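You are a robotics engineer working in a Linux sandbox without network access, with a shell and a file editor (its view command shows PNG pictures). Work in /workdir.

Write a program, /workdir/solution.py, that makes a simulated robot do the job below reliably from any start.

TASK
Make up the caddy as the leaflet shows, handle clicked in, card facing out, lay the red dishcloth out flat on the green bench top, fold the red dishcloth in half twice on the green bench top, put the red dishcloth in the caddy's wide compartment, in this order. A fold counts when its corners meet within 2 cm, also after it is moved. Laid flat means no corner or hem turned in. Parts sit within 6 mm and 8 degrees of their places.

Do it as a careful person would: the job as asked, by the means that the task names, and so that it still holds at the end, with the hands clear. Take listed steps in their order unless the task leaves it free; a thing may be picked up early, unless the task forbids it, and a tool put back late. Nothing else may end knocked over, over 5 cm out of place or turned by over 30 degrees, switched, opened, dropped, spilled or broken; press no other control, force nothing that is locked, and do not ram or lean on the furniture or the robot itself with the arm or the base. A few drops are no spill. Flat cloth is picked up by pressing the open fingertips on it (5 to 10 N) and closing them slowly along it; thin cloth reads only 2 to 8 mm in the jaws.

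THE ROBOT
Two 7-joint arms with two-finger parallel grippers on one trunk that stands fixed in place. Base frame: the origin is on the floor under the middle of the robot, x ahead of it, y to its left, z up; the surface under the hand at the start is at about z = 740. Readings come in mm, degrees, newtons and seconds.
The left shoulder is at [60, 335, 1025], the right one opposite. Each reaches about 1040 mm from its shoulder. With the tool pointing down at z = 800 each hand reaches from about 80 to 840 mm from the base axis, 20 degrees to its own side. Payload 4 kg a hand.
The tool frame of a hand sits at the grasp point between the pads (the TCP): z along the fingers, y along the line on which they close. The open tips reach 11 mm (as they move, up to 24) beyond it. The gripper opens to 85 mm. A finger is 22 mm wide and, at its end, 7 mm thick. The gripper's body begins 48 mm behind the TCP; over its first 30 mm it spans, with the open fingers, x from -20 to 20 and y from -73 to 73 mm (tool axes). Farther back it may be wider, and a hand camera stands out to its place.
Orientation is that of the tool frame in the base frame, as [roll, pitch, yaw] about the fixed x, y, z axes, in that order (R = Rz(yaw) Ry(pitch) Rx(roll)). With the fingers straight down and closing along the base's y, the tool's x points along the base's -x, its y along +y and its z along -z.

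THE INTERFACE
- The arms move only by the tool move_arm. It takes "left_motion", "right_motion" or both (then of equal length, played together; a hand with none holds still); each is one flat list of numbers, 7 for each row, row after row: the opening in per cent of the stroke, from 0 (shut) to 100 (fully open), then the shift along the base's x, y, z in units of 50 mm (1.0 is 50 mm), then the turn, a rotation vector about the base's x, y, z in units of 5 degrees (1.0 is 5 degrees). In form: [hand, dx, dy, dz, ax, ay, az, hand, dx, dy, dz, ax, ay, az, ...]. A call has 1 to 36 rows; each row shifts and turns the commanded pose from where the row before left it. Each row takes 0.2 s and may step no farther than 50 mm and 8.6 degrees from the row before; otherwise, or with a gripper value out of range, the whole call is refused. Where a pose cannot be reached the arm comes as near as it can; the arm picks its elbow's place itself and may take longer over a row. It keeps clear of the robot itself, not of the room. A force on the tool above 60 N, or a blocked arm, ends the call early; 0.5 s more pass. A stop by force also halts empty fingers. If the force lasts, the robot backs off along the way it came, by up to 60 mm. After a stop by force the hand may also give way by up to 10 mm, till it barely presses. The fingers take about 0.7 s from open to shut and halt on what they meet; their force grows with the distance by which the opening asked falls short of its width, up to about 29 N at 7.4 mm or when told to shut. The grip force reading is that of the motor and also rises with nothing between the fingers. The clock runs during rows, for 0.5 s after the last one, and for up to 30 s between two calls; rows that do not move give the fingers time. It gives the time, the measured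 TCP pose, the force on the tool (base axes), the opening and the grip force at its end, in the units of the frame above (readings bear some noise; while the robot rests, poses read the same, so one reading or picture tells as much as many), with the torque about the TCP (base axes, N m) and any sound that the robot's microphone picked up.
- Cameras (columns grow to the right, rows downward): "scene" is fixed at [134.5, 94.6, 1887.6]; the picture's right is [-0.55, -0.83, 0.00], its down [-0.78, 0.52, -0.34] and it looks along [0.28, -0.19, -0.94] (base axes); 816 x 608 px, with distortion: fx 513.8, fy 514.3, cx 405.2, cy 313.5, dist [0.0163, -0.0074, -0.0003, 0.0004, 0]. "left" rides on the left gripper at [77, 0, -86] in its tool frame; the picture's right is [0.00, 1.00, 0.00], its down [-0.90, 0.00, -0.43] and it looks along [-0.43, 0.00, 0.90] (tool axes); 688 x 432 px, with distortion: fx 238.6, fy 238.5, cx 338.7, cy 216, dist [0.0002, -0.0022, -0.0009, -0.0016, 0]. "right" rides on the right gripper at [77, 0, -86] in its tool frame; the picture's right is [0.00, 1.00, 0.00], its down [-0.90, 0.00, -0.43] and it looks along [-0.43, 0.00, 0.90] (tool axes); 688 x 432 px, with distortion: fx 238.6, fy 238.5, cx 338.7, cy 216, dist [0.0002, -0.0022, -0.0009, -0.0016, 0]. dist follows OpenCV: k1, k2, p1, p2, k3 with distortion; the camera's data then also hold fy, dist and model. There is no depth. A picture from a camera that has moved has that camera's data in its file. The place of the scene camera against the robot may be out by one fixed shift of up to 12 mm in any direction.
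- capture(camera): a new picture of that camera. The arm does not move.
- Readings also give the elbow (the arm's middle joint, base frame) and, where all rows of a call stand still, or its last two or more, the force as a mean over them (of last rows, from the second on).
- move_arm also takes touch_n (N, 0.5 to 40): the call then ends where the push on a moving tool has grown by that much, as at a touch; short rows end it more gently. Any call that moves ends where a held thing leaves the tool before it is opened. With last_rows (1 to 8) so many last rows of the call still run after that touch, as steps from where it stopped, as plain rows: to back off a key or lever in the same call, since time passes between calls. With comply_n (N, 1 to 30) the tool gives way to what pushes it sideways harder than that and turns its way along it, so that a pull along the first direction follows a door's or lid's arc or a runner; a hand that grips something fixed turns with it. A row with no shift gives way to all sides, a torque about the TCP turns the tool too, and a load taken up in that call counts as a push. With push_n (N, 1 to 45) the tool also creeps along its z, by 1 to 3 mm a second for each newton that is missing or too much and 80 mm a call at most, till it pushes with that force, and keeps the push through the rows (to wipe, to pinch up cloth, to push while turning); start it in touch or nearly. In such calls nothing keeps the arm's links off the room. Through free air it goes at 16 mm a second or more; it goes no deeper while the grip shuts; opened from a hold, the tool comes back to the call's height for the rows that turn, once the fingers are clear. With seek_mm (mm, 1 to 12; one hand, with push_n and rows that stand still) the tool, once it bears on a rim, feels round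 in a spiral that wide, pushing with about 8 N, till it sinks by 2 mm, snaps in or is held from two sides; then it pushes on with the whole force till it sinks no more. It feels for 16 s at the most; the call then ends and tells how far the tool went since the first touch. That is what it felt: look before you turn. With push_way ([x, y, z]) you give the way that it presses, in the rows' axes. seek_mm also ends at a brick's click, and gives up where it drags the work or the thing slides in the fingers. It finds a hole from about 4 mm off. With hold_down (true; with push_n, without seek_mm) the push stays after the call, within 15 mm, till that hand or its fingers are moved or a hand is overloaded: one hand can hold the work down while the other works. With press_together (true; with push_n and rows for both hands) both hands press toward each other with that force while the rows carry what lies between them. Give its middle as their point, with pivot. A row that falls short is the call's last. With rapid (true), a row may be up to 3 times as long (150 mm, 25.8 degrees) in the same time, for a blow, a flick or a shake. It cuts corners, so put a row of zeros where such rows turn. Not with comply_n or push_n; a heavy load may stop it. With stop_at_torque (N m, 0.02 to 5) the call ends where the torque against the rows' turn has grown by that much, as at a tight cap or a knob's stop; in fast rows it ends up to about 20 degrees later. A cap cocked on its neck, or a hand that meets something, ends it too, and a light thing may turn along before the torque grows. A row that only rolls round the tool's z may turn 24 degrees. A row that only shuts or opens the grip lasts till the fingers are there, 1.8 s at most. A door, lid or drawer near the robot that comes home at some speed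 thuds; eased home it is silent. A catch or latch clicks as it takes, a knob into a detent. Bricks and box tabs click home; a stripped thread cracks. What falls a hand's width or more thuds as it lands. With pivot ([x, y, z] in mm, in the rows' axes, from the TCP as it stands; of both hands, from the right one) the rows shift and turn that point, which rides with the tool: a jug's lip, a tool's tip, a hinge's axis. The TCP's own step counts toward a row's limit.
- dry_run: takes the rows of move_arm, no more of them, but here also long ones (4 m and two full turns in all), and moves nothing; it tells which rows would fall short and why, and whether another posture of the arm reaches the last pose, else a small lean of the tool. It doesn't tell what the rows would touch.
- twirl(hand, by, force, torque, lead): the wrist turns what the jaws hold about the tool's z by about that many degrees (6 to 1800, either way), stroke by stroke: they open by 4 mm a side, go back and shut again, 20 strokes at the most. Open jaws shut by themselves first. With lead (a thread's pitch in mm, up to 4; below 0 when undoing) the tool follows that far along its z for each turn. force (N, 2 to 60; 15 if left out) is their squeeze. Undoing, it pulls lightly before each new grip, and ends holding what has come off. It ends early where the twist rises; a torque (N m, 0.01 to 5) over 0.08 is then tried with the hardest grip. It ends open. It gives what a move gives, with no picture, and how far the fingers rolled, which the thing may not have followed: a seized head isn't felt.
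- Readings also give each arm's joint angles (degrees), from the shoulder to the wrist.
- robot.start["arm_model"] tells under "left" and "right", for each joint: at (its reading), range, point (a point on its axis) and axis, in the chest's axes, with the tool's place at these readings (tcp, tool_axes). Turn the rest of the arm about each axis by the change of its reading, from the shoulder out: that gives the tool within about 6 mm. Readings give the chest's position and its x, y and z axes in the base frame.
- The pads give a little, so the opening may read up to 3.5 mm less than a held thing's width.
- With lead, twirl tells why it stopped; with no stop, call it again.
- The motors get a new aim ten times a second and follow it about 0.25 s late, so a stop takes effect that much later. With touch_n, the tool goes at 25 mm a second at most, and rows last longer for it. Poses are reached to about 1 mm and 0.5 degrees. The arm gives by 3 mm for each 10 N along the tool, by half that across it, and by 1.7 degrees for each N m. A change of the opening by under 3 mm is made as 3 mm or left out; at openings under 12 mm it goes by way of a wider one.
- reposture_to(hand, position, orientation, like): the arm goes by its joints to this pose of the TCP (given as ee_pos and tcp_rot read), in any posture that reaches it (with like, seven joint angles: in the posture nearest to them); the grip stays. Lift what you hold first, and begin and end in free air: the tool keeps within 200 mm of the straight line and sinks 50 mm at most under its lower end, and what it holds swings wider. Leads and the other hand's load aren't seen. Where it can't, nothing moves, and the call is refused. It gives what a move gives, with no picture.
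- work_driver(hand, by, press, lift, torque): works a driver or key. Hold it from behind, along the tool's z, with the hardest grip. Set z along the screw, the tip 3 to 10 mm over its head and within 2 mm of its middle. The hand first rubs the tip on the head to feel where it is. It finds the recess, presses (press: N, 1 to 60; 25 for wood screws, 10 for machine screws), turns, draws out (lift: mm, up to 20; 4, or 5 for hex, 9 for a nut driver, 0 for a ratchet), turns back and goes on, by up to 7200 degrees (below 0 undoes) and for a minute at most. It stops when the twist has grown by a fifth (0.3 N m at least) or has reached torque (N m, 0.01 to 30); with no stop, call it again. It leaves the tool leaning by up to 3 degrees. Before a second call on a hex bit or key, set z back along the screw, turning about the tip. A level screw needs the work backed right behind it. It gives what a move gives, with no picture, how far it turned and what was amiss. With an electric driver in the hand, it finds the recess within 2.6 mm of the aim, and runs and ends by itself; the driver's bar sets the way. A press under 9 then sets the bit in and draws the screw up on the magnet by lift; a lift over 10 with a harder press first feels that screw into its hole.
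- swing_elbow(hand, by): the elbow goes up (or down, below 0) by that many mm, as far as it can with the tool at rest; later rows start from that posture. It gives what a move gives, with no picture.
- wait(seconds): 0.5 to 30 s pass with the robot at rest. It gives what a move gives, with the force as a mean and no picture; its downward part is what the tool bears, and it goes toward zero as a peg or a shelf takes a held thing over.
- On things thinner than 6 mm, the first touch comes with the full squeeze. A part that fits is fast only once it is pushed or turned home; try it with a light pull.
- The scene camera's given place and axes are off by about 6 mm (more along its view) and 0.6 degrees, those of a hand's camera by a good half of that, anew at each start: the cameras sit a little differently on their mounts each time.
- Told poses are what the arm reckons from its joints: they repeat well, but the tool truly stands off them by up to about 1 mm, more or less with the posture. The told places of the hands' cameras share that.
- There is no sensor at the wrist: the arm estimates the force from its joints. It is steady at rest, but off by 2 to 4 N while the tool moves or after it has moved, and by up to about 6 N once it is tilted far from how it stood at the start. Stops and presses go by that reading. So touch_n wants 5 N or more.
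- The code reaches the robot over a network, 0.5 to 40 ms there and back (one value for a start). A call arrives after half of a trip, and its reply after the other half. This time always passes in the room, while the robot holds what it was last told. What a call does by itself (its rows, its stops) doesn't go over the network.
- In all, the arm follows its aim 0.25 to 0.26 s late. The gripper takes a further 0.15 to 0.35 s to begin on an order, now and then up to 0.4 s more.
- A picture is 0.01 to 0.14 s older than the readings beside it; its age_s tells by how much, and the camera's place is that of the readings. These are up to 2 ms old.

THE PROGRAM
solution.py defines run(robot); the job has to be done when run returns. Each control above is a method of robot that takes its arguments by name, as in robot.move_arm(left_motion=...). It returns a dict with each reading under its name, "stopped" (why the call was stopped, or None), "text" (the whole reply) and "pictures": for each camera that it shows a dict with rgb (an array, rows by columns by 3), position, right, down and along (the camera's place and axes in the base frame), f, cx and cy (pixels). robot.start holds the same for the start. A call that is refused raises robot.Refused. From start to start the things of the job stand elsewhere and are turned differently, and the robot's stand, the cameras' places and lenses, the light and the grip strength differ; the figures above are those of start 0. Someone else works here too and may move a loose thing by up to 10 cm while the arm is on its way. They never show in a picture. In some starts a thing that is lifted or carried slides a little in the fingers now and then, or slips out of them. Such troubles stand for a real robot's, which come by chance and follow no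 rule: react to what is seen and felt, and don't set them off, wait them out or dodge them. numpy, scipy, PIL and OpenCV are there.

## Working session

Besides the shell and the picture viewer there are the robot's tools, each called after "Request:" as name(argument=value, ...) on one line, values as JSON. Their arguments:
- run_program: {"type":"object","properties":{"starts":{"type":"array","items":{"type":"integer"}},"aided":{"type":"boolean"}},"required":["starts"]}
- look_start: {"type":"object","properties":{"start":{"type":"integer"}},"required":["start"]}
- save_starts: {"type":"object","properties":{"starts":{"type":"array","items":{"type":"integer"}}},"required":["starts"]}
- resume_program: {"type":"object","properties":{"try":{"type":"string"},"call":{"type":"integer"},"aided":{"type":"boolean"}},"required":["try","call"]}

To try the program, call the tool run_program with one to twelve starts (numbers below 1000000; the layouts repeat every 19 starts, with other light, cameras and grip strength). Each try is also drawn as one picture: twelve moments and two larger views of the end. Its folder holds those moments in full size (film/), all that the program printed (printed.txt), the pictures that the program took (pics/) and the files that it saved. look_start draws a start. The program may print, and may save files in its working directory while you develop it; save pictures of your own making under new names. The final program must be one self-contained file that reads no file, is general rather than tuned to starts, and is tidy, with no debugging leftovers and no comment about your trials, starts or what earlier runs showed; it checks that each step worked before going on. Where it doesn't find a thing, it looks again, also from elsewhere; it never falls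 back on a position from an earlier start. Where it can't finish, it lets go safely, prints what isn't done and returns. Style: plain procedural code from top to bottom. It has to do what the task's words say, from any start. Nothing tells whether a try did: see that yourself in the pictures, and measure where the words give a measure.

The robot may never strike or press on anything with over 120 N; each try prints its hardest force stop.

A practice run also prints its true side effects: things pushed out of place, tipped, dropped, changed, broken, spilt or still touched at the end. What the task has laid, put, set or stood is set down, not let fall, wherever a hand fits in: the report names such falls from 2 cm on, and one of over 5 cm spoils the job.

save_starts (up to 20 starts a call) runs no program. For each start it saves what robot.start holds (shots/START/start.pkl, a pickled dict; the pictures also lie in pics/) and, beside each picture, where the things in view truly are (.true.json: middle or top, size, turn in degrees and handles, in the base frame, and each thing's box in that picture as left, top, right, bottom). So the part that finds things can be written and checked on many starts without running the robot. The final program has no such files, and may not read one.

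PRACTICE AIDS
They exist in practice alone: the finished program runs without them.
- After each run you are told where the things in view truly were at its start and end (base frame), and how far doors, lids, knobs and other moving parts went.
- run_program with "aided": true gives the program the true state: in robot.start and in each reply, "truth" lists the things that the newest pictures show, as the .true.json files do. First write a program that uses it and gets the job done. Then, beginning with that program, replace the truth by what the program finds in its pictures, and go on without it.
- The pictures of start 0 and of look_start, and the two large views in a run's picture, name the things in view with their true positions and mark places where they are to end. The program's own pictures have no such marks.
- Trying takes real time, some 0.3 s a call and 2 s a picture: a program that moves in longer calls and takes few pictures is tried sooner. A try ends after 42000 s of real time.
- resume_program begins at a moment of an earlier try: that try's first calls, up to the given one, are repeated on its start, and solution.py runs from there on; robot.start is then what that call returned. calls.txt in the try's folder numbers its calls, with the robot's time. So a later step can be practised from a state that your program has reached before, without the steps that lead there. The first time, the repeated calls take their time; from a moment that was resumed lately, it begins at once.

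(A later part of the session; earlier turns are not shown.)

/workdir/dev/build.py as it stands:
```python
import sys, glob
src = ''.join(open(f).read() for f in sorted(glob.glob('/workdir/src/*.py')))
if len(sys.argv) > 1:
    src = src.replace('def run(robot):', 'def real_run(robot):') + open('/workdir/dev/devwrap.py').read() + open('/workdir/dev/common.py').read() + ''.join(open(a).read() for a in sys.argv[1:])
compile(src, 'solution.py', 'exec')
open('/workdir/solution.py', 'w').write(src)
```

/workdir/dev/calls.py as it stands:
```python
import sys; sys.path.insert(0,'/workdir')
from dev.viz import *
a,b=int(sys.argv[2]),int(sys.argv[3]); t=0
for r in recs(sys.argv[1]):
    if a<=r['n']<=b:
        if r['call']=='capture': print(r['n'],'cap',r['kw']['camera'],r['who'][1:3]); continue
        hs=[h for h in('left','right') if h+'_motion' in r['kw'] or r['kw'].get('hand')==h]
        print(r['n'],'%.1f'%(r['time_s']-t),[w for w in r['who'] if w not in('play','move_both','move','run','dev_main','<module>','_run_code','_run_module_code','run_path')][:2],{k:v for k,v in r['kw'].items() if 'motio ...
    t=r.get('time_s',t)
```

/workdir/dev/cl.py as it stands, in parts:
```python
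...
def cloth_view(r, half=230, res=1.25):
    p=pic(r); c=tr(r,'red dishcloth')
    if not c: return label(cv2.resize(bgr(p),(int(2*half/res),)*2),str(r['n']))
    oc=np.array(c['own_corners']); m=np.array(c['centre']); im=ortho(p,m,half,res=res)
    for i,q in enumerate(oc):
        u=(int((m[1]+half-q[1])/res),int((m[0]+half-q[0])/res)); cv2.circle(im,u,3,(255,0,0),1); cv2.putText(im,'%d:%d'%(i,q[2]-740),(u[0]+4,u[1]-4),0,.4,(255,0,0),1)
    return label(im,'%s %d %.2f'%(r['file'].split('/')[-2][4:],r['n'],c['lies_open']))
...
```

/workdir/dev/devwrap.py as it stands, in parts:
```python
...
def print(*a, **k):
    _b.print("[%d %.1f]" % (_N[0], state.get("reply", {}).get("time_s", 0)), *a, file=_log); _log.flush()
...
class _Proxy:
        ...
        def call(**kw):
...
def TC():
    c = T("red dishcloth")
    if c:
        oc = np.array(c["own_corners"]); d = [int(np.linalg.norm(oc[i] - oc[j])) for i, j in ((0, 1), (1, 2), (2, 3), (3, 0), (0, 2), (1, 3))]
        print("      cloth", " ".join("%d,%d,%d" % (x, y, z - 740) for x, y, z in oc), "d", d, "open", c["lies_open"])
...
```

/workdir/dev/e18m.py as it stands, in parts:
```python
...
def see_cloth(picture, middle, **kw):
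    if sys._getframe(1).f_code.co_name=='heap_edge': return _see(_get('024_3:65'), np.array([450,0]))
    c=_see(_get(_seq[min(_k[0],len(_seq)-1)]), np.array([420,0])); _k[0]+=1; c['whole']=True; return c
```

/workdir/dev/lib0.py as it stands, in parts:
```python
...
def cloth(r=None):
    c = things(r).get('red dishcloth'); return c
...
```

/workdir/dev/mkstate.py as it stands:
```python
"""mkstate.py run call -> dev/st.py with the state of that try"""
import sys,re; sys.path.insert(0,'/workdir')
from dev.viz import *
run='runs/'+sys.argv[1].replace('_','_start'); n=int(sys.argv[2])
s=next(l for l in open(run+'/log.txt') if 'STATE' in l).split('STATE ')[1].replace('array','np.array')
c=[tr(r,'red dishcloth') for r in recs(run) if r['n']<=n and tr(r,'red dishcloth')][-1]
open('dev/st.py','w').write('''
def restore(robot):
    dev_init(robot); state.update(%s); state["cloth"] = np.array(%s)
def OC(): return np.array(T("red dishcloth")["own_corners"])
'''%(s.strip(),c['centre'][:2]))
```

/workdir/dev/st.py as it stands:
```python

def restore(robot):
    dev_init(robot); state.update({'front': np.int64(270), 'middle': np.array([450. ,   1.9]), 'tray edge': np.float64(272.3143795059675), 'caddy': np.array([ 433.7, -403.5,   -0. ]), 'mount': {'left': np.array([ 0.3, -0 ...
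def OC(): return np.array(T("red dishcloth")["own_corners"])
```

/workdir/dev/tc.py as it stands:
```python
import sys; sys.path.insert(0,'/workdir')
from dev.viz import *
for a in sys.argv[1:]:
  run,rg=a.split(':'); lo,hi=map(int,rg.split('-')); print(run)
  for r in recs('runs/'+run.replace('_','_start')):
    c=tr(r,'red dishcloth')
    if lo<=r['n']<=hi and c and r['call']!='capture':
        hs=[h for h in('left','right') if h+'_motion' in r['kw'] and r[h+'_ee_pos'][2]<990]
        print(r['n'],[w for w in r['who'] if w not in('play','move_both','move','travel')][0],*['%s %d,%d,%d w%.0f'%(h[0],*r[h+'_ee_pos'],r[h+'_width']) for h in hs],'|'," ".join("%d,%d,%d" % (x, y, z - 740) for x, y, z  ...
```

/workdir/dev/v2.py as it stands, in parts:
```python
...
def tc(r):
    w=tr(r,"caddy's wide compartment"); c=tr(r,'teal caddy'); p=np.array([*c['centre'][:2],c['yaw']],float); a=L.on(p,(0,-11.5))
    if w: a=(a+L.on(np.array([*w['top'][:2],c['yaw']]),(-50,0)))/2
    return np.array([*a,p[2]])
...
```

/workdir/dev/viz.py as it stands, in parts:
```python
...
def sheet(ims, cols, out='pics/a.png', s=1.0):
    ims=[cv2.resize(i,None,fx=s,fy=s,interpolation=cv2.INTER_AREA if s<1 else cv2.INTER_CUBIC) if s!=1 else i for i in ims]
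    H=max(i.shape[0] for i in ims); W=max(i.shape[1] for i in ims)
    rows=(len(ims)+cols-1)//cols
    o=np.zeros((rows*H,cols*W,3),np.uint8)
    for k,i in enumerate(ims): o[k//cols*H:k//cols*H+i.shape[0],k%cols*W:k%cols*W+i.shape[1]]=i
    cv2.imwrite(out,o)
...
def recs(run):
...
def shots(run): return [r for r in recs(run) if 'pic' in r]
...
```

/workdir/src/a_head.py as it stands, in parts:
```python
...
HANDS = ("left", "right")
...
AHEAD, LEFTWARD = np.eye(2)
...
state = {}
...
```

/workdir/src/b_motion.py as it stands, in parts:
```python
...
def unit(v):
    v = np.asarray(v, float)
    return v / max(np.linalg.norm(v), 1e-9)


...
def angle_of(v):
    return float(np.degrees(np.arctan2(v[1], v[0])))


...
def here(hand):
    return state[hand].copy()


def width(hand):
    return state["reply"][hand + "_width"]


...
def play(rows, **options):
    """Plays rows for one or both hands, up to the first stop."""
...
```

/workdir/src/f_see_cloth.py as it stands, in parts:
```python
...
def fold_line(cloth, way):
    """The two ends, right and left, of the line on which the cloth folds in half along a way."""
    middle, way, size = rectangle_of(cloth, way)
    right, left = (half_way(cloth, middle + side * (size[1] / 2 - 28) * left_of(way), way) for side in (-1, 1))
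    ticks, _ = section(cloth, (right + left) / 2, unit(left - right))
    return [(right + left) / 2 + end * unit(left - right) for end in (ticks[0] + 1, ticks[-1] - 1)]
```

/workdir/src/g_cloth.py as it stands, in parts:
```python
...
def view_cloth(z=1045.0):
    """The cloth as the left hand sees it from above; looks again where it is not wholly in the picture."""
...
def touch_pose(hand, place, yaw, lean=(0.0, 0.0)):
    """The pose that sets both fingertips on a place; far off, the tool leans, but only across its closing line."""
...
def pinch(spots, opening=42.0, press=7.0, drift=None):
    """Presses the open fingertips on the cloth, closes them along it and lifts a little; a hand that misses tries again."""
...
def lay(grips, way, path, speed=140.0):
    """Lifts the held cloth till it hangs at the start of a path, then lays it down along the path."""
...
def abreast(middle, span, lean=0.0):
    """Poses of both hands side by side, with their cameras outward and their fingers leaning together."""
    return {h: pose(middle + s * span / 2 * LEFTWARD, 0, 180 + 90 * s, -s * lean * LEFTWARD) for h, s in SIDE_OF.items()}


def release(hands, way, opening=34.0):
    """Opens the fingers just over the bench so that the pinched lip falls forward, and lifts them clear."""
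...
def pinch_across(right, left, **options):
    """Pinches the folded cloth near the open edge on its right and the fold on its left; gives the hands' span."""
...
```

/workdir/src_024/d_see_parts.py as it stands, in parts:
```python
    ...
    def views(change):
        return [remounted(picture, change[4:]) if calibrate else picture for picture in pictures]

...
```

View /workdir/pics/a.png

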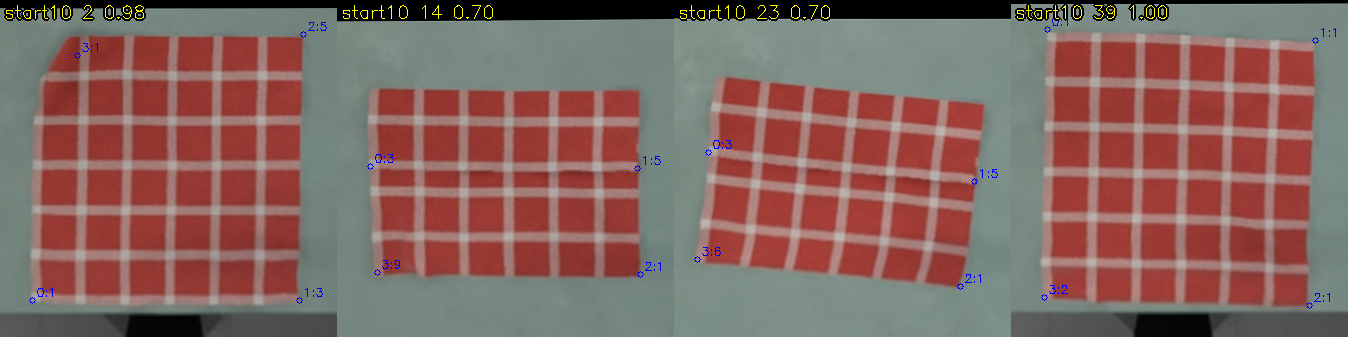

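```bash
cd /workdir
cat > dev/v5.py <<'E'
import sys; sys.path.insert(0,'/workdir')
from dev.viz import *
m=lib()
for run in sorted(glob.glob('runs/026_start*'))+['runs/029_start10']:
    for r in shots(run):
        t=tr(r,'red dishcloth')
        if 'view_cloth' not in r['who'] or t['lies_open']<0.93: continue
        p=pic(r); c=m.see_cloth(p,np.array(t['centre'][:2]))
        if not c['whole']: continue
        oc=np.array(t['own_corners']); d=[np.linalg.norm((oc[i]-oc[i-1])[:2]) for i in range(4)]
        tips=np.array([k['tip'] for k in c['corners']]).reshape(-1,2); sides=np.sort([np.linalg.norm(a-b) for k,a in enumerate(tips) for b in tips[:k]])
        e=[abs(np.linalg.norm(q-np.roll(q,1,0),axis=1)-m.CHECK).max() for q in c['checks']]
        print(run[5:],r['n'],'true %.2f side %d cz %d top %d'%(t['lies_open'],min(d),oc[:,2].max()-740,t['top_z']-740),'| area %.3f checks %d worst %.1f'%(c['area']/290**2,len(c['checks']),max(e)),[int(k['flaw']) for k in c['corners']],sides.astype(int) if len(tips)==4 else '')
E
python dev/v5.py
```

```text
026_start0 87 true 1.00 side 289 cz 1 top 10 | area 0.994 checks 36 worst 5.7 [3, 6, 6, 10] [277 281 285 287 394 406]
026_start1 140 true 0.98 side 287 cz 1 top 9 | area 1.015 checks 36 worst 6.0 [4, 5, 6, 10] [284 291 291 292 405 414]
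026_start10 71 true 0.93 side 222 cz 4 top 17 | area 0.963 checks 35 worst 10.1 [3, 4, 5] 
026_start10 78 true 0.94 side 221 cz 4 top 16 | area 0.968 checks 35 worst 10.6 [3, 4, 4] 
026_start10 94 true 0.98 side 250 cz 5 top 21 | area 1.020 checks 36 worst 15.3 [4, 5, 8] 
026_start10 103 true 1.00 side 255 cz 5 top 11 | area 1.028 checks 36 worst 25.8 [3, 5, 8] 
026_start10 119 true 0.98 side 251 cz 3 top 12 | area 1.018 checks 36 worst 15.5 [5, 5, 5] 
026_start10 126 true 1.00 side 253 cz 3 top 11 | area 1.028 checks 36 worst 15.0 [4, 5, 7] 
026_start10 142 true 1.00 side 258 cz 3 top 15 | area 1.026 checks 36 worst 14.7 [3, 4, 4] 
026_start10 149 true 0.99 side 258 cz 3 top 12 | area 1.033 checks 36 worst 20.5 [3, 4, 5] 
026_start12 79 true 0.93 side 237 cz 1 top 20 | area 1.001 checks 33 worst 8.0 [2, 4, 7] 
026_start12 95 true 1.00 side 292 cz 1 top 7 | area 1.074 checks 36 worst 3.3 [4, 5, 5, 5] [293 295 295 297 416 418]
026_start14 109 true 0.96 side 265 cz 17 top 17 | area 1.012 checks 36 worst 14.9 [5, 6, 11, 11] [280 284 290 297 405 409]
026_start16 88 true 0.95 side 271 cz 2 top 15 | area 0.976 checks 34 worst 13.7 [3, 5, 9] 
026_start16 96 true 0.93 side 258 cz 1 top 15 | area 0.916 checks 30 worst 13.7 [4, 8] 
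026_start16 112 true 1.00 side 292 cz 5 top 8 | area 1.016 checks 36 worst 5.2 [4, 4, 5, 7] [285 288 288 290 405 409]
026_start18 76 true 0.94 side 225 cz 2 top 14 | area 1.002 checks 35 worst 11.6 [3, 4, 5] 
026_start18 83 true 0.95 side 225 cz 2 top 12 | area 1.004 checks 35 worst 9.9 [4, 5, 6] 
026_start18 99 true 0.99 side 277 cz 5 top 9 | area 1.048 checks 36 worst 6.6 [4, 5, 7, 10] [290 293 295 298 415 417]
026_start3 90 true 0.97 side 263 cz 1 top 24 | area 1.024 checks 35 worst 6.7 [3, 4, 7] 
026_start3 99 true 0.98 side 271 cz 7 top 15 | area 1.035 checks 36 worst 15.3 [3, 6, 6, 12] [274 288 288 291 393 415]
026_start3 134 true 0.98 side 287 cz 15 top 15 | area 1.050 checks 36 worst 5.5 [3, 3, 6, 7] [290 292 292 295 406 420]
026_start5 73 true 0.97 side 256 cz 2 top 18 | area 1.000 checks 35 worst 8.6 [3, 8, 12] 
026_start5 100 true 0.98 side 266 cz 3 top 9 | area 1.006 checks 36 worst 16.6 [6, 7, 10] 
026_start5 111 true 0.98 side 260 cz 3 top 16 | area 1.012 checks 36 worst 15.6 [5, 9, 10] 
026_start5 127 true 0.97 side 264 cz 2 top 9 | area 1.011 checks 36 worst 19.8 [6, 6] 
026_start5 140 true 0.98 side 264 cz 2 top 10 | area 1.006 checks 36 worst 27.7 [6, 6, 6] 
026_start5 156 true 0.99 side 265 cz 2 top 9 | area 1.021 checks 36 worst 22.2 [5, 5, 6] 
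026_start5 163 true 0.99 side 265 cz 2 top 11 | area 1.015 checks 36 worst 37.1 [4, 5, 6] 
026_start6 99 true 0.95 side 276 cz 6 top 20 | area 0.963 checks 33 worst 15.0 [6, 6, 7] 
026_start6 125 true 0.99 side 289 cz 8 top 13 | area 1.008 checks 36 worst 5.7 [5, 7, 7, 11] [282 284 285 287 399 407]
026_start8 89 true 0.97 side 261 cz 1 top 18 | area 0.998 checks 35 worst 9.0 [4, 6, 10] 
026_start8 99 true 0.98 side 265 cz 1 top 12 | area 1.012 checks 36 worst 9.4 [4, 5, 8] 
026_start8 115 true 0.96 side 264 cz 1 top 13 | area 0.991 checks 36 worst 10.5 [5, 7, 11, 12] [274 281 283 287 385 410]
026_start8 131 true 0.97 side 265 cz 2 top 14 | area 1.003 checks 36 worst 7.0 [4, 4, 9, 10] [276 282 288 292 392 412]
026_start8 147 true 0.97 side 276 cz 1 top 13 | area 1.001 checks 36 worst 7.1 [4, 6, 6, 8] [270 285 286 293 395 407]
026_start8 164 true 0.97 side 287 cz 2 top 8 | area 1.014 checks 36 worst 5.0 [6, 6, 7, 7] [283 286 287 288 403 405]
029_start10 2 true 0.98 side 250 cz 5 top 21 | area 1.018 checks 36 worst 14.1 [4, 6, 7] 
029_start10 39 true 1.00 side 291 cz 2 top 8 | area 1.033 checks 36 worst 7.3 [2, 7, 10] 
```

```bash
cd /workdir; python dev/tc.py 026_3:104-141 026_6:118-146 029_10:9-16 | cut -c1-130 | grep -v "land\|pinch"
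```

```text
026_3
104 slide_fingers l 506,146,766 w2 r 526,-98,765 w3 | 288,182,1 293,-113,1 554,-115,1 526,158,1 top 22.0
106 hang_and_lay | 382,178,44 392,-114,21 414,-142,229 426,133,245 top 277.0
107 hang_and_lay | 398,178,42 389,-114,22 418,-143,231 429,136,245 top 276.0
108 hang_and_lay | 215,174,32 199,-117,15 229,-147,217 242,139,227 top 264.0
109 hang_and_lay l 494,129,767 w2 r 493,-129,767 w3 | 293,171,1 282,-124,1 523,-146,1 521,143,11 top 24.0
110 spread l 494,130,766 w2 r 494,-129,766 w3 | 293,171,1 282,-124,1 523,-145,1 521,143,11 top 23.0
111 slide_fingers l 519,135,762 w51 r 518,-134,762 w50 | 290,168,1 286,-127,1 567,-147,1 568,147,12 top 13.0
112 spread l 537,135,761 w51 r 536,-134,761 w50 | 297,160,1 305,-134,1 585,-147,1 586,147,12 top 13.0
113 spread l 536,136,859 w50 r 536,-135,859 w50 | 343,163,1 332,-132,1 587,-152,1 625,131,13 top 15.0
114 go_to | 343,163,1 332,-132,1 587,-152,1 625,131,13 top 15.0
115 go_to | 343,163,1 332,-132,1 587,-152,1 625,131,13 top 15.0
117 go_to | 343,163,1 332,-132,1 587,-152,1 625,131,13 top 15.0Traceback (most recent call last):
  File "/workdir/dev/tc.py", line 8, in <module>
    hs=[h for h in('left','right') if h+'_motion' in r['kw'] and r[h+'_ee_pos'][2]<990]
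                                                                 ~^^^^^^^^^^^^^
KeyError: 'left_ee_pos'
```

```bash
cd /workdir; sed -i "s/r\['call'\]!='capture'/r['call'] not in ('capture','dry_run')/; s/print(r\['n'\],/print(r['n'],'%.0f'%r['time_s'],/" dev/tc.py; python dev/tc.py 026_3:124-141 026_6:115-146 029_10:9-16 | cut -c1-130 | grep -v " land\| pinch"
```

```text
026_3
125 273 hang_and_lay | 397,149,227 396,-148,227 404,-152,19 410,136,26 top 270.0
126 275 hang_and_lay | 573,149,214 572,-148,214 580,-153,6 583,136,13 top 257.0
127 279 hang_and_lay l 310,131,767 w3 r 309,-131,766 w3 | 281,148,1 280,-149,1 533,-153,1 528,134,14 top 22.0
128 281 spread l 310,130,765 w3 r 310,-131,765 w3 | 281,148,1 280,-148,1 533,-153,1 528,134,14 top 22.0
129 285 slide_fingers l 286,130,762 w51 r 286,-130,762 w50 | 250,147,1 247,-148,1 534,-153,1 528,134,14 top 14.0
130 286 spread l 267,130,762 w51 r 267,-131,762 w50 | 231,147,1 228,-149,1 521,-155,1 519,132,15 top 15.0
131 287 spread l 266,131,859 w50 r 266,-131,859 w50 | 232,148,1 230,-149,1 521,-155,1 519,132,15 top 15.0
132 292 go_to | 232,148,1 230,-149,1 521,-155,1 519,132,15 top 15.0
133 296 go_to | 232,148,1 230,-149,1 521,-155,1 519,132,15 top 15.0
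139 307 slide_fingers l 508,-8,765 w3 r 245,0,765 w3 | 233,131,1 229,-131,1 523,-140,1 519,115,14 top 16.0
141 310 lay l 532,-74,914 w3 r 271,-74,914 w3 | 253,-67,17 258,-73,16 549,-83,15 535,-62,21 top 165.0
026_6
116 264 hang_and_lay | 396,141,100 384,143,312 402,-148,307 409,-151,100 top 349.0
117 266 hang_and_lay | 595,141,9 557,142,223 578,-147,215 609,-150,10 top 258.0
118 270 hang_and_lay l 310,130,766 w2 r 310,-131,766 w2 | 532,142,4 281,143,2 280,-148,1 536,-150,8 top 29.0
119 272 spread l 310,130,765 w2 r 310,-130,765 w2 | 532,142,4 281,142,2 281,-147,1 536,-150,8 top 29.0
120 275 slide_fingers l 286,129,761 w51 r 286,-130,762 w51 | 533,142,4 251,143,1 248,-146,1 536,-150,8 top 17.0
121 276 spread l 268,130,762 w50 r 268,-130,762 w50 | 523,141,4 232,143,1 230,-146,1 524,-151,8 top 13.0
122 278 spread l 267,131,860 w50 r 267,-131,860 w50 | 523,141,4 234,145,3 231,-148,1 524,-151,8 top 13.0
123 281 go_to | 523,141,4 234,145,3 231,-148,1 524,-151,8 top 13.0
124 286 go_to | 523,141,4 234,145,3 231,-148,1 524,-151,8 top 13.0
130 298 slide_fingers l 509,-6,765 w3 r 244,0,765 w2 | 526,124,4 235,129,3 230,-131,1 524,-137,8 top 20.0
132 301 lay l 535,-75,916 w3 r 271,-74,915 w2 | 548,-80,18 262,-75,18 261,-83,17 551,-103,20 top 166.0
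133 303 sweep l 534,129,771 w3 r 271,129,771 w2 | 550,-3,1 257,-3,1 259,-9,1 552,-9,11 top 21.0
134 305 release l 534,136,775 w28 r 271,135,775 w28 | 550,-3,1 257,-2,1 258,-8,1 551,-9,11 top 14.0
135 306 release l 534,141,889 w28 r 271,140,890 w28 | 550,-3,1 257,-2,1 258,-8,1 551,-9,11 top 14.0
136 311 go_to | 550,-3,1 257,-2,1 258,-8,1 551,-9,11 top 14.0
137 314 go_to | 550,-3,1 257,-2,1 258,-8,1 551,-9,11 top 14.0
142 325 slide_fingers l 405,124,766 w4 r 404,16,767 w3 | 536,-4,1 276,-4,1 278,-9,1 533,-8,11 top 19.0
144 328 lay l 262,126,915 w4 r 263,14,914 w3 | 267,-1,12 265,-2,13 257,-16,28 280,-11,23 top 167.0
145 331 sweep l 494,124,772 w4 r 492,15,772 w3 | 360,1,1 357,0,1 367,-14,5 402,-7,1 top 30.0
146 332 release l 499,125,776 w34 r 498,15,777 w34 | 348,5,1 344,4,2 354,-9,2 391,-6,1 top 29.0
029_10
9 219 sweep l 542,134,771 w2 r 542,-134,771 w3 | 466,148,3 464,-145,5 347,-150,1 353,126,26 top 26.0
10 220 release l 548,134,775 w28 r 548,-134,775 w28 | 467,148,3 465,-145,5 348,-149,1 350,140,9 top 13.0
11 222 release l 553,134,890 w28 r 554,-134,891 w28 | 467,148,3 465,-145,5 348,-149,1 350,140,9 top 13.0
12 226 go_to | 467,148,3 465,-145,5 348,-149,1 350,140,9 top 13.0
13 230 go_to | 467,148,3 465,-145,5 348,-149,1 350,140,9 top 13.0
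15 235 stroke l 359,67,788 w0 r 360,-103,787 w0 | 467,148,3 465,-145,5 348,-149,1 350,140,9 top 13.0
```

```bash
cd /workdir
python dev/calls.py runs/026_start1 149 151 j | cut -c1-420; python dev/calls.py runs/026_start8 173 175 j | cut -c1-420; echo; python dev/calls.py runs/026_start2 55 70 j | cut -c1-520; grep -A3 "hem \[" runs/026_start2/log.txt runs/026_start6/log.txt | sed 's/array//g' | cut -c1-170 | head -12
```

```text
149 1.5 ['release', 'fold_first'] {} l n5 [533.4, 125.9, 776.3] w28.0 F[-0.3, -0.8, -0.1] j[12, 45, -6, 96, -13, 36, -6] r n5 [271.7, 126.5, 775.2] w27.5 F[0.4, -1.3, 1.7] j[50, 57, -35, 79, 35, 67, -92] 
150 1.5 ['release', 'fold_first'] {} l n5 [533.1, 131.2, 889.9] w28.0 F[0.3, -0.7, -1.2] j[13, 34, -5, 91, -12, 52, -9] r n5 [271.9, 131.9, 890.5] w27.5 F[-0.3, 0.6, 0.1] j[49, 48, -38, 73, 30, 80, -88] 
151 1.1 ['travel', 'go_to'] {} r n20 [271.7, 131.5, 976.3] w27.5 F[-0.5, -0.4, 0.4] j[49, 44, -40, 65, 28, 92, -86]  right hand out of reach, approached as far as the arm can: row 3 (row 3: the arm would meet the other arm; short by 24.0 mm and 0.0 degrees)
173 1.6 ['release', 'fold_first'] {} l n5 [633.1, 134.7, 774.9] w28.4 F[3.3, -2.9, -0.1] j[8, 55, -9, 74, -6, 49, -9] r n5 [373.5, 134.7, 777.2] w28.4 F[0.2, -2.9, 0.0] j[45, 62, -33, 66, 36, 73, -80] 
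174 2.2 ['release', 'fold_first'] {} l n5 [632.8, 139.9, 890.6] w28.4 F[2.4, -0.9, -0.2] j[8, 46, -9, 68, -6, 63, -11] r n5 [373.3, 140.0, 889.4] w28.4 F[2.9, 0.2, 0.6] j[45, 55, -36, 58, 32, 86, -77] 
175 1.0 ['travel', 'go_to'] {} r n20 [373.3, 140.4, 931.5] w28.4 F[-0.2, -1.2, -0.5] j[46, 52, -36, 54, 31, 92, -75]  right hand out of reach, approached as far as the arm can: row 2 (row 2: the arm would meet the other arm; short by 32.0 mm and 0.0 degrees)

55 6.1 ['pinch', 'trail'] {} l n22 [615.2, 126.5, 787.8] w42.0 F[-1.0, 2.2, -1.6] j[12, 54, -16, 72, 16, 56, 15] r n22 [420.8, -534.0, 1000.1] w85.0 F[1.1, 2.3, 1.1] j[-3, 19, 37, 96, -12, 69, 13] 
56 1.3 ['land', 'pinch'] {'touch_n': 10} l n4 [614.9, 126.1, 768.1] w42.0 F[-1.0, 0.8, 0.9] j[12, 56, -16, 73, 16, 54, 15] 
57 1.1 ['land', 'pinch'] {'push_n': 7.0} l n3 [615.3, 126.4, 764.8] w42.0 F[0.5, 1.8, 5.7] j[12, 56, -16, 73, 16, 53, 15] 
58 2.9 ['slide_fingers', 'pinch'] {'push_n': 7.0} l n12 [616.5, 125.0, 767.0] w3.8 F[-1.0, 2.1, 7.0] j[12, 56, -16, 73, 16, 53, 15] 
59 1.0 ['pinch', 'trail'] {} l n2 [613.1, 127.8, 781.9] w3.5 F[0.6, 1.8, -0.1] j[12, 54, -16, 73, 16, 55, 16] 
60 3.3 ['travel', 'trail'] {} l n14 [453.9, -173.6, 1165.4] w3.1 F[0.9, 2.7, -1.9] j[48, 34, -9, 42, 6, 85, -55] 
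61 3.3 ['sweep', 'trail'] {} l n14 [452.6, 201.4, 859.8] w3.1 F[-0.7, 0.5, -1.4] j[12, 28, -8, 108, 5, 44, -22] 
62 3.9 ['travel', 'go_to'] {} r n13 [423.0, -74.7, 970.5] w85.0 F[0.7, 0.4, 0.3] j[44, 22, 13, 93, -5, 65, -30] 
63 cap right ['look', 'open_out']
64 3.4 ['pinch', 'open_out'] {} r n12 [548.9, 147.2, 833.4] w42.0 F[3.1, -6.6, 2.5] j[49, 62, 17, 45, -17, 74, -69]  right hand out of reach, approached as far as the arm can: row 11 (row 11: the arm would meet the other arm; short by 4.0 mm and 0.0 degrees)
65 1.7 ['travel', 'go_to'] {} r n21 [534.9, 124.7, 891.4] w59.8 F[-0.4, -1.5, -2.9] j[50, 58, 20, 42, -15, 83, -71] stopped in row 6 (right hand): the arm was blocked
runs/026_start2/log.txt:[54 116.9] hem [(([516.8,  35.8]), False), (([609.8, 139.8]), False)] len 217 worth 226 [1. 0.]
runs/026_start2/log.txt-[54 116.9] trail left [615.4 126.5] 133.7498344834427 180.0
runs/026_start2/log.txt-[58 128.3] pinch [('left', ([616.5, 125. , 767. , 133.6]), 3.8, ([-1. ,  2.1,  7. ]))]
runs/026_start2/log.txt-[60 132.6]       cloth 396,-197,156 411,-272,117 561,-147,269 459,-159,367 d [85, 247, 141, 223, 206, 278] open 0.14
--
runs/026_start6/log.txt:[44 97.2] hem [(([424.9,  15.9]), False), (([514. , 112.6]), False)] len 220 worth 224 [1. 0.]
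runs/026_start6/log.txt-[44 97.2] trail left [520.2  97.2] 124.74863343152981 180.0
runs/026_start6/log.txt-[48 108.4] pinch [('left', ([520.9,  96.1, 767.1, 124.5]), 3.6, ([-1.8, -0.9,  7.7]))]
runs/026_start6/log.txt-[50 112.8]       cloth 313,-203,187 403,-196,94 486,-200,225 422,-172,383 d [129, 155, 172, 226, 177, 290] open 0.14
--
runs/026_start6/log.txt:[67 150.9] hem [(([333.9,   2.3]), True), (([ 509.6, -109.7]), False)] len 216 worth 310 [-1. -0.]
runs/026_start6/log.txt-[72 161.1] pinch [('left', ([333.9,   1.8, 765.6, 146.6]), 2.4, ([-0.3,  0. ,  5.6])), ('right', ([ 509.7, -109.4,  766.3,  143.2]), 3.6, ([ 0.3, 
```

```bash
cd /workdir; python - <<'E'
import sys; sys.path.insert(0,'/workdir')
from dev.viz import *
for s in (0,16,1,5):
  last={}
  for r in recs('runs/026_start%d'%s):
    for name in ('caddy parts tray','green scouring pad','caddy leaflet'):
        t=tr(r,name)
        if not t: continue
        c=np.array(t.get('centre'))
        if name in last and np.linalg.norm(c-last[name])>2.5: print(s,r['n'],name,last[name],c,r['who'][1:5],[ (r.get(h+'_ee_pos'),r.get(h+'_tcp_rot')) for h in('left',)])
        last[name]=c
E
```

```text
0 107 caddy parts tray [386. 289. 755.] [393. 287. 755.] ['move_both', 'sweep', 'lay', 'fold_second'] [([493.0, 121.6, 773.6], [179.9, 5.3, 90.3])]
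0 107 green scouring pad [263. 236. 771.] [270. 233. 771.] ['move_both', 'sweep', 'lay', 'fold_second'] [([493.0, 121.6, 773.6], [179.9, 5.3, 90.3])]
0 108 caddy parts tray [393. 287. 755.] [396. 286. 755.] ['move_both', 'release', 'fold_second', 'fold_cloth'] [([498.3, 121.2, 776.1], [179.7, 5.5, 90.5])]
0 108 green scouring pad [270. 233. 771.] [274. 231. 771.] ['move_both', 'release', 'fold_second', 'fold_cloth'] [([498.3, 121.2, 776.1], [179.7, 5.5, 90.5])]
0 130 caddy parts tray [398. 287. 755.] [395. 295. 755.] ['move_both', 'land', 'pinch', 'pinch_across'] [([511.1, 130.5, 767.1], [-172.1, 5.4, 95.1])]
16 66 caddy parts tray [398. 269. 755.] [413. 263. 755.] ['slide_fingers', 'spread', 'lay_by_hem', 'lay_out_flat'] [([515.9, 110.6, 763.2], [179.8, -0.3, 90.6])]
16 66 green scouring pad [274. 220. 771.] [292. 206. 771.] ['slide_fingers', 'spread', 'lay_by_hem', 'lay_out_flat'] [([515.9, 110.6, 763.2], [179.8, -0.3, 90.6])]
16 67 caddy parts tray [413. 263. 755.] [427. 254. 755.] ['move_both', 'spread', 'lay_by_hem', 'lay_out_flat'] [([533.8, 110.6, 763.3], [179.9, -0.3, 90.4])]
16 67 green scouring pad [292. 206. 771.] [310. 188. 771.] ['move_both', 'spread', 'lay_by_hem', 'lay_out_flat'] [([533.8, 110.6, 763.3], [179.9, -0.3, 90.4])]
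1 149 green scouring pad [262. 208. 771.] [262. 213. 771.] ['move_both', 'release', 'fold_first', 'fold_cloth'] [([533.4, 125.9, 776.3], [167.6, -0.1, 0.1])]
5 136 caddy leaflet [743.  17. 873.] [756.  16. 873.] ['slide_fingers', 'smooth', 'lay_out_flat', 'fold_cloth'] [([419.3, 535.1, 999.5], [-179.8, 0.0, 29.5])]
```

```bash
cd /workdir; cat > dev/cz.py <<'E'
"""zoomed plan views: cz.py cols half res run:n,n..."""
import sys; sys.path.insert(0,'/workdir')
from dev.viz import *
from dev.cl import cloth_view
ims=[]
for a in sys.argv[4:]:
    run='runs/'+a.split(':')[0].replace('_','_start'); ns=[int(n) for n in a.split(':')[1].split(',')]
    ims+=[cloth_view(r,float(sys.argv[2]),float(sys.argv[3])) for r in shots(run) if r['n'] in ns]
sheet(ims,int(sys.argv[1]))
E
python dev/cz.py 4 105 0.62 026_6:150,180 026_12:120,150 026_18:124,154 026_3:159 026_0:112
```

```text
(no output)
```

View /workdir/pics/a.png

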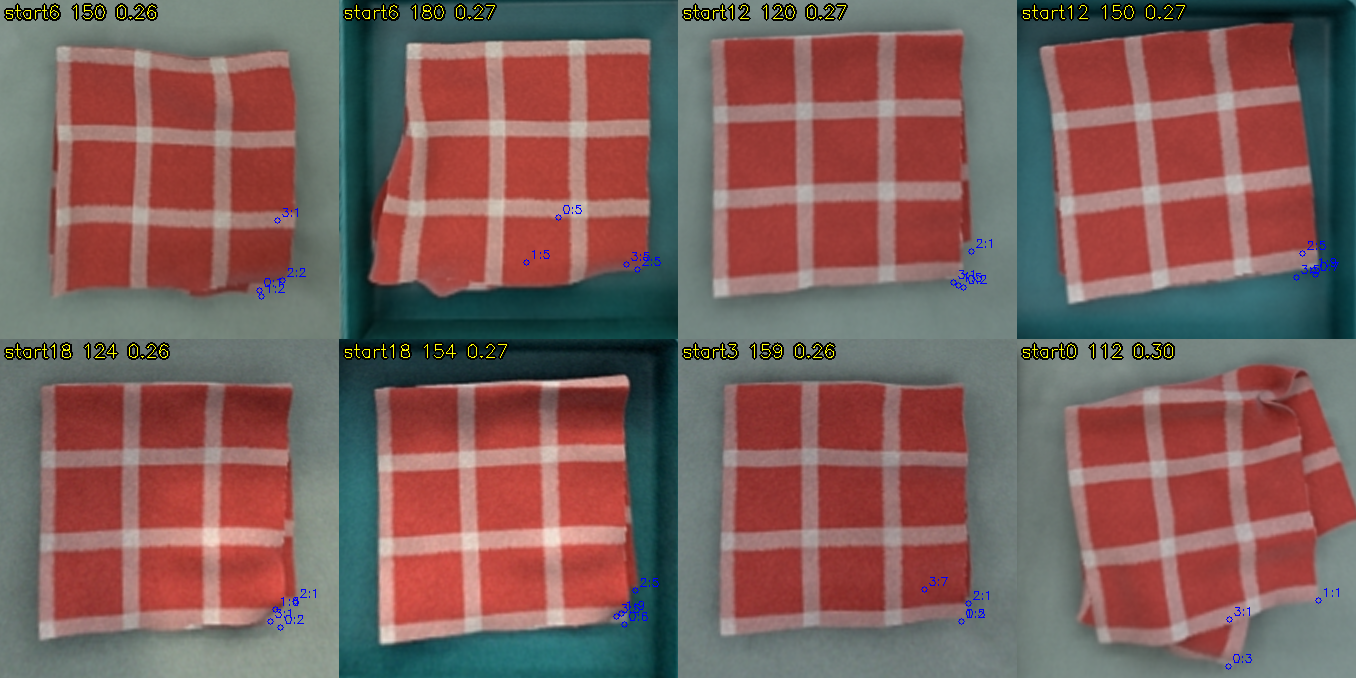

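```bash
cd /workdir; python dev/tc.py 026_0:101-106 026_12:111-114 026_16:128-131 026_18:115-118 026_14:125-128 026_3:150-153 026_6:167-173 026_12:139-143| cut -c1-140
```

```text
026_0
101 228 pinch l 401,123,788 w46 r 403,15,787 w46 | 251,-4,1 258,-10,5 551,-11,2 550,-5,1 top 16.0
102 229 land l 401,123,768 w46 r 402,14,768 w46 | 251,-4,1 258,-10,5 551,-11,2 550,-5,1 top 15.0
103 231 land l 402,122,765 w46 r 403,15,764 w47 | 252,-4,1 258,-11,5 551,-10,2 550,-5,1 top 15.0
104 234 slide_fingers l 403,121,766 w4 r 402,15,766 w3 | 260,2,1 273,-6,4 531,-14,3 530,-10,1 top 18.0
105 235 pinch l 401,123,785 w4 r 400,14,784 w3 | 262,3,1 275,-5,4 528,-16,2 529,-10,1 top 36.0
106 237 lay l 262,121,915 w4 r 263,13,915 w3 | 269,27,1 234,-19,39 262,-31,47 288,31,1 top 166.0
026_12
111 245 land l 402,127,765 w46 r 406,18,764 w46 | 258,-5,1 261,-8,3 552,-7,3 552,-2,1 top 12.0
112 248 slide_fingers l 403,126,766 w5 r 405,18,767 w4 | 275,-7,1 279,-8,3 536,-7,3 536,-3,1 top 19.0
113 249 pinch l 401,126,786 w5 r 404,16,785 w4 | 275,-8,1 278,-9,3 532,-7,3 532,-3,1 top 37.0
114 251 lay l 265,125,914 w5 r 265,17,914 w4 | 251,-8,16 249,-5,19 274,-12,24 270,-3,16 top 166.0
026_16
128 298 land l 395,100,764 w46 r 398,-8,765 w46 | 251,-29,1 254,-32,6 548,-32,2 548,-24,1 top 13.0
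129 301 slide_fingers l 396,100,766 w4 r 398,-7,767 w4 | 266,-30,1 270,-31,8 530,-35,2 530,-29,1 top 19.0
130 303 pinch l 395,101,786 w3 r 397,-8,785 w4 | 267,-31,1 271,-33,7 523,-37,2 524,-31,1 top 38.0
131 305 lay l 259,100,914 w3 r 258,-8,915 w4 | 240,-34,18 224,-33,28 261,-36,21 260,-28,18 top 167.0
026_18
115 248 land l 401,127,763 w46 r 403,19,764 w46 | 253,-1,1 265,-6,1 554,-9,2 548,-2,1 top 14.0
116 251 slide_fingers l 402,126,766 w4 r 402,20,767 w5 | 270,0,1 282,-3,2 538,-10,2 532,-3,1 top 20.0
117 252 pinch l 400,127,784 w4 r 402,18,785 w5 | 271,-3,1 284,-5,2 534,-10,2 529,-3,1 top 36.0
118 254 lay l 262,127,915 w4 r 263,18,915 w5 | 259,-3,14 258,1,27 275,-11,19 268,0,16 top 166.0
026_14
125 282 land l 399,126,763 w47 r 399,18,764 w47 | 546,0,4 269,26,1 257,-7,1 546,-3,6 top 14.0
126 285 slide_fingers l 401,126,766 w4 r 399,18,767 w4 | 528,-7,5 286,26,1 275,-5,1 528,-8,6 top 20.0
127 286 pinch l 397,127,784 w4 r 398,17,785 w4 | 523,-4,5 284,26,1 273,-6,1 523,-5,6 top 36.0
128 288 lay l 256,126,914 w4 r 257,17,915 w4 | 256,-4,18 252,17,27 228,-9,24 260,-5,21 top 165.0
026_3
150 333 land l 401,127,763 w46 r 402,19,764 w46 | 252,-1,1 256,-7,3 547,-8,4 529,18,1 top 15.0
151 336 slide_fingers l 402,126,766 w5 r 402,19,766 w4 | 271,0,1 276,-4,3 531,-7,4 512,17,1 top 20.0
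152 338 pinch l 400,128,786 w5 r 401,17,784 w4 | 270,-2,1 275,-6,3 529,-7,6 512,17,1 top 37.0
153 340 lay l 261,126,914 w5 r 261,16,914 w4 | 234,-9,19 229,-11,25 262,-12,20 242,11,34 top 166.0
026_6
167 378 pinch l 496,123,787 w48 r 494,8,787 w48 | 348,5,1 344,4,2 354,-9,2 391,-6,1 top 29.0
168 379 land l 496,123,769 w48 r 494,8,767 w48 | 348,5,1 344,4,2 354,-9,2 391,-6,1 top 29.0
169 380 land l 497,123,765 w48 r 493,8,765 w48 | 348,5,1 344,4,2 354,-9,2 391,-6,1 top 29.0
170 384 slide_fingers l 481,123,766 w3 r 479,9,768 w4 | 341,5,1 337,4,2 349,-10,2 385,-6,1 top 30.0
171 385 pinch l 495,123,785 w3 r 492,7,786 w2 | 354,8,1 350,8,2 361,-7,5 396,-2,1 top 36.0
172 387 sweep l 423,122,964 w3 r 423,8,965 w2 | 433,30,41 426,35,40 411,-5,71 445,-6,76 top 215.0
173 390 lay l 391,-118,966 w3 r 389,-232,964 w2 | 396,-195,37 385,-189,35 373,-245,71 405,-246,74 top 217.0
026_12
139 301 land l 506,130,765 w48 r 512,16,765 w48 | 365,-12,2 367,-9,5 387,-17,1 368,-6,1 top 19.0
140 305 slide_fingers l 490,129,766 w3 r 497,15,769 w4 | 379,-31,2 381,-29,5 402,-34,1 381,-25,1 top 21.0
141 306 pinch l 508,130,787 w3 r 511,14,785 w4 | 394,-23,2 396,-21,5 414,-29,1 395,-20,1 top 38.0
142 308 sweep l 439,129,965 w3 r 439,16,964 w4 | 447,-19,78 443,-19,83 465,-10,74 463,-6,71 top 217.0
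143 310 lay l 390,-121,964 w3 r 391,-234,965 w4 | 390,-271,78 384,-272,84 409,-262,74 406,-258,70 top 217.0
```

```bash
cd /workdir
cat > dev/e23.py <<'E'
def fold_second(cloth):
    span = pinch_across(*fold_line(cloth, AHEAD), opening=OPEN, press=6); TC()
    end = np.array([state["front"] + 270, cloth["middle"][1] + 6])
    grips = abreast(end, span, 5)
    lay(grips, AHEAD, [(-230, 915, 0), (-230, TOP, 0), ], 130)
    play({h: [[0] * 7] * 4 for h in HANDS}); TC()
    play({h: [[0, dx / 50, 0, dz / 50, 0, 0, 0] for dx, dz in ROWS] for h in HANDS}, rapid=True); print(here("left"), width("left"), width("right")); TC()
    release(HANDS, AHEAD); TC()
    state["cloth"] = end - 55 * AHEAD
def dev_main(robot):
    restore(robot)
    cloth = view_cloth(); TC()
    fold_second(cloth)
OPEN, TOP = 56, 900
ROWS = [(100, -25), (65, -40), (35, -35), (20, -20), (10, -5)]
E
python dev/mkstate.py 026_6 138; python dev/build.py dev/st.py dev/e23.py
```

```text
(no output)
```

Request:
resume_program(try="026_start6", call=138, aided=true)

```text
start 6: the program ran to its end; ended at 337 s after 13 calls; force stops 0; side effects: none; picture: runs/030_start6/film.png
truly, at the start (base frame, mm): teal caddy middle [437.0, -378.0, 760.0], turned -128.0 degrees; white caddy insert middle [452.0, 388.0, 771.0], turned -4.0 degrees; dish gel bottle middle [357.0, 467.0, 810.0], turned -94.0 degrees; scouring powder tub middle [352.0, 395.0, 796.0], turned -94.0 degrees; pot brush middle [347.0, 323.0, 790.0], turned -94.0 degrees; combo price card middle [289.0, 450.0, 773.0], turned -94.0 degrees; green scouring pad middle [280.0, 338.0, 771.0], turned -94.0 degrees; teal caddy handle middle [517.0, 383.0, 811.0], turned -4.0 degrees; red dishcloth middle [434.0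, 63.0, 759.0], its own corners [[385.0, 143.0, 741.0], [371.0, 28.0, 756.0], [403.0, -5.0, 752.0], [533.0, 85.0, 741.0]], 27% lying open; green bench top top [620.0, 65.0, 740.0], turned 90.0 degrees; caddy's wide compartment top [397.0, -410.0, 744.0], turned -128.0 degrees; caddy leaflet middle [694.0, 124.0, 873.0], turned -89.0 degrees; caddy parts tray middle [402.0, 391.0, 755.0], turned -94.0 degrees
truly, at the end (base frame, mm): teal caddy middle [388.0, -399.0, 760.0], turned 0.0 degrees; white caddy insert middle [452.0, 388.0, 771.0], turned -4.0 degrees; dish gel bottle middle [357.0, 467.0, 810.0], turned -94.0 degrees; scouring powder tub middle [352.0, 395.0, 796.0], turned -94.0 degrees; pot brush middle [347.0, 323.0, 790.0], turned -94.0 degrees; combo price card middle [289.0, 450.0, 773.0], turned -94.0 degrees; green scouring pad middle [280.0, 338.0, 771.0], turned -94.0 degrees; teal caddy handle middle [517.0, 383.0, 811.0], turned -4.0 degrees; red dishcloth middle [444.0, 61.0, 746.0], its own corners [[376.0, -3.0, 741.0], [347.0, 28.0, 741.0], [377.0, -17.0, 741.0], [394.0, -14.0, 741.0]], 27% lying open; green bench top top [620.0, 65.0, 740.0], turned 90.0 degrees; caddy's wide compartment top [438.0, -410.0, 744.0], turned 0.0 degrees; caddy leaflet middle [694.0, 124.0, 873.0], turned -89.0 degrees; caddy parts tray middle [402.0, 391.0, 755.0], turned -94.0 degrees; yellow t-shirt middle [748.0, 460.0, 772.0], its own corners (two of the hem, then the upper outer ends) [[669.0, 455.0, 741.0], [741.0, 463.0, 741.0], [797.0, 361.0, 741.0], [693.0, 537.0, 741.0]], the middle of its top edge [832.0, 437.0, 745.0], 20% lying open
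```

```bash
cd /workdir; cat runs/030_start6/log.txt | sed 's/array//g'
```

```text
[2 314.9]    see: area 0.53 whole ['1:145/f8', '0:144/f3', '2:5/f11', '3:3/f5'] open 0.52
[2 314.9]       cloth 550,-3,1 257,-2,1 258,-8,1 551,-9,11 d [293, 6, 293, 11, 292, 294] open 0.52
[6 326.4] pinch [('left', ([406.4, 125.8, 766.6, 269.4]), 3.2, ([-1.7, -1.3,  6.9])), ('right', ([406.5,  17.8, 768. ,  89.6]), 6.0, ([ 0.9, -0.1,  6.4]))]
[7 327.8]       cloth 518,-2,1 276,12,1 291,-5,1 519,-6,11 d [242, 22, 228, 10, 227, 243] open 0.41
[8 329.9]       cloth 258,-1,32 241,31,9 237,-15,45 270,-2,34 d [42, 58, 37, 12, 28, 50] open 0.09
[9 330.6] laid [('left', ([263. , 125.3, 900.4]), 3.2), ('right', ([262.8,  16.8, 900.1]), 5.2)]
[9 330.6]       cloth 272,0,16 261,33,1 255,-14,29 284,-2,19 d [37, 55, 32, 12, 25, 45] open 0.09
[10 331.9]       cloth 264,0,15 261,33,1 248,-14,28 275,-2,18 d [35, 55, 31, 11, 24, 41] open 0.09
[11 333.5] [492.9 124.6 776.5 270.1  -0.1  -5.4] 3.2 5.2
[11 333.5]       cloth 377,2,1 349,35,1 378,-10,1 394,-10,1 d [43, 53, 16, 20, 12, 63] open 0.24
[13 336.5]       cloth 376,-3,1 347,28,1 377,-17,1 394,-14,1 d [42, 54, 17, 21, 14, 63] open 0.27
```

```bash
cd /workdir
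cat > dev/e23.py <<'E'
def pinch_across(right, left, **options):
    along = unit(left - right)
    yaw = angle_of(along)
    pinch({"left": touch_pose("left", left - 13 * along, yaw + 180, -10 * along),
           "right": touch_pose("right", right + INSET * along, yaw)}, **options)
    return np.linalg.norm((here("left") - here("right"))[:2]) - 2
def fold_second(cloth):
    span = pinch_across(*fold_line(cloth, AHEAD), opening=OPEN, press=PRESS); TC()
    end = np.array([state["front"] + 270, cloth["middle"][1] + 6])
    grips = abreast(end, span, 0); grips["left"][5] = -10
    lay(grips, AHEAD, [(-230, 915, 0), (-230, TOP, 0), ], 130)
    play({h: [[0] * 7] * 4 for h in HANDS}); TC()
    play({h: [[0, dx / 50, 0, dz / 50, 0, 0, 0] for dx, dz in ROWS] for h in HANDS}, rapid=True); print(here("left"), width("left"), width("right")); TC()
    release(HANDS, AHEAD); TC()
    state["cloth"] = end - 55 * AHEAD
def dev_main(robot):
    restore(robot)
    cloth = view_cloth(); TC()
    fold_second(cloth)
OPEN, TOP, PRESS, INSET = 46, 903, 10, 28
ROWS = [(100, -28), (65, -40), (35, -35), (20, -20), (10, -7)]
E
python dev/build.py dev/st.py dev/e23.py
```

```text
(no output)
```

Request:
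resume_program(try="026_start6", call=138, aided=true)

```text
start 6: the program ran to its end; ended at 335 s after 13 calls; force stops 0; side effects: none; picture: runs/031_start6/film.png
truly, at the start (base frame, mm): teal caddy middle [437.0, -378.0, 760.0], turned -128.0 degrees; white caddy insert middle [452.0, 388.0, 771.0], turned -4.0 degrees; dish gel bottle middle [357.0, 467.0, 810.0], turned -94.0 degrees; scouring powder tub middle [352.0, 395.0, 796.0], turned -94.0 degrees; pot brush middle [347.0, 323.0, 790.0], turned -94.0 degrees; combo price card middle [289.0, 450.0, 773.0], turned -94.0 degrees; green scouring pad middle [280.0, 338.0, 771.0], turned -94.0 degrees; teal caddy handle middle [517.0, 383.0, 811.0], turned -4.0 degrees; red dishcloth middle [434.0, 63.0, 759.0], its own corners [[385.0, 143.0, 741.0], [371.0, 28.0, 756.0], [403.0, -5.0, 752.0], [533.0, 85.0, 741.0]], 27% lying open; green bench top top [620.0, 65.0, 740.0], turned 90.0 degrees; caddy's wide compartment top [397.0, -410.0, 744.0], turned -128.0 degrees; caddy leaflet middle [694.0, 124.0, 873.0], turned -89.0 degrees; caddy parts tray middle [402.0, 391.0, 755.0], turned -94.0 degrees
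truly, at the end (base frame, mm): teal caddy middle [388.0, -399.0, 760.0], turned 0.0 degrees; white caddy insert middle [452.0, 388.0, 771.0], turned -4.0 degrees; dish gel bottle middle [357.0, 467.0, 810.0], turned -94.0 degrees; scouring powder tub middle [352.0, 395.0, 796.0], turned -94.0 degrees; pot brush middle [347.0, 323.0, 790.0], turned -94.0 degrees; combo price card middle [289.0, 450.0, 773.0], turned -94.0 degrees; green scouring pad middle [280.0, 338.0, 771.0], turned -94.0 degrees; teal caddy handle middle [517.0, 383.0, 811.0], turned -4.0 degrees; red dishcloth middle [427.0, 73.0, 748.0], its own corners [[374.0, 60.0, 741.0], [315.0, 80.0, 741.0], [364.0, -11.0, 741.0], [417.0, -34.0, 741.0]], 32% lying open; green bench top top [620.0, 65.0, 740.0], turned 90.0 degrees; caddy's wide compartment top [438.0, -410.0, 744.0], turned 0.0 degrees; caddy leaflet middle [694.0, 124.0, 873.0], turned -89.0 degrees; caddy parts tray middle [402.0, 391.0, 755.0], turned -94.0 degrees; yellow t-shirt middle [748.0, 460.0, 772.0], its own corners (two of the hem, then the upper outer ends) [[669.0, 455.0, 741.0], [741.0, 463.0, 741.0], [797.0, 361.0, 741.0], [693.0, 537.0, 741.0]], the middle of its top edge [832.0, 437.0, 745.0], 20% lying open
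```

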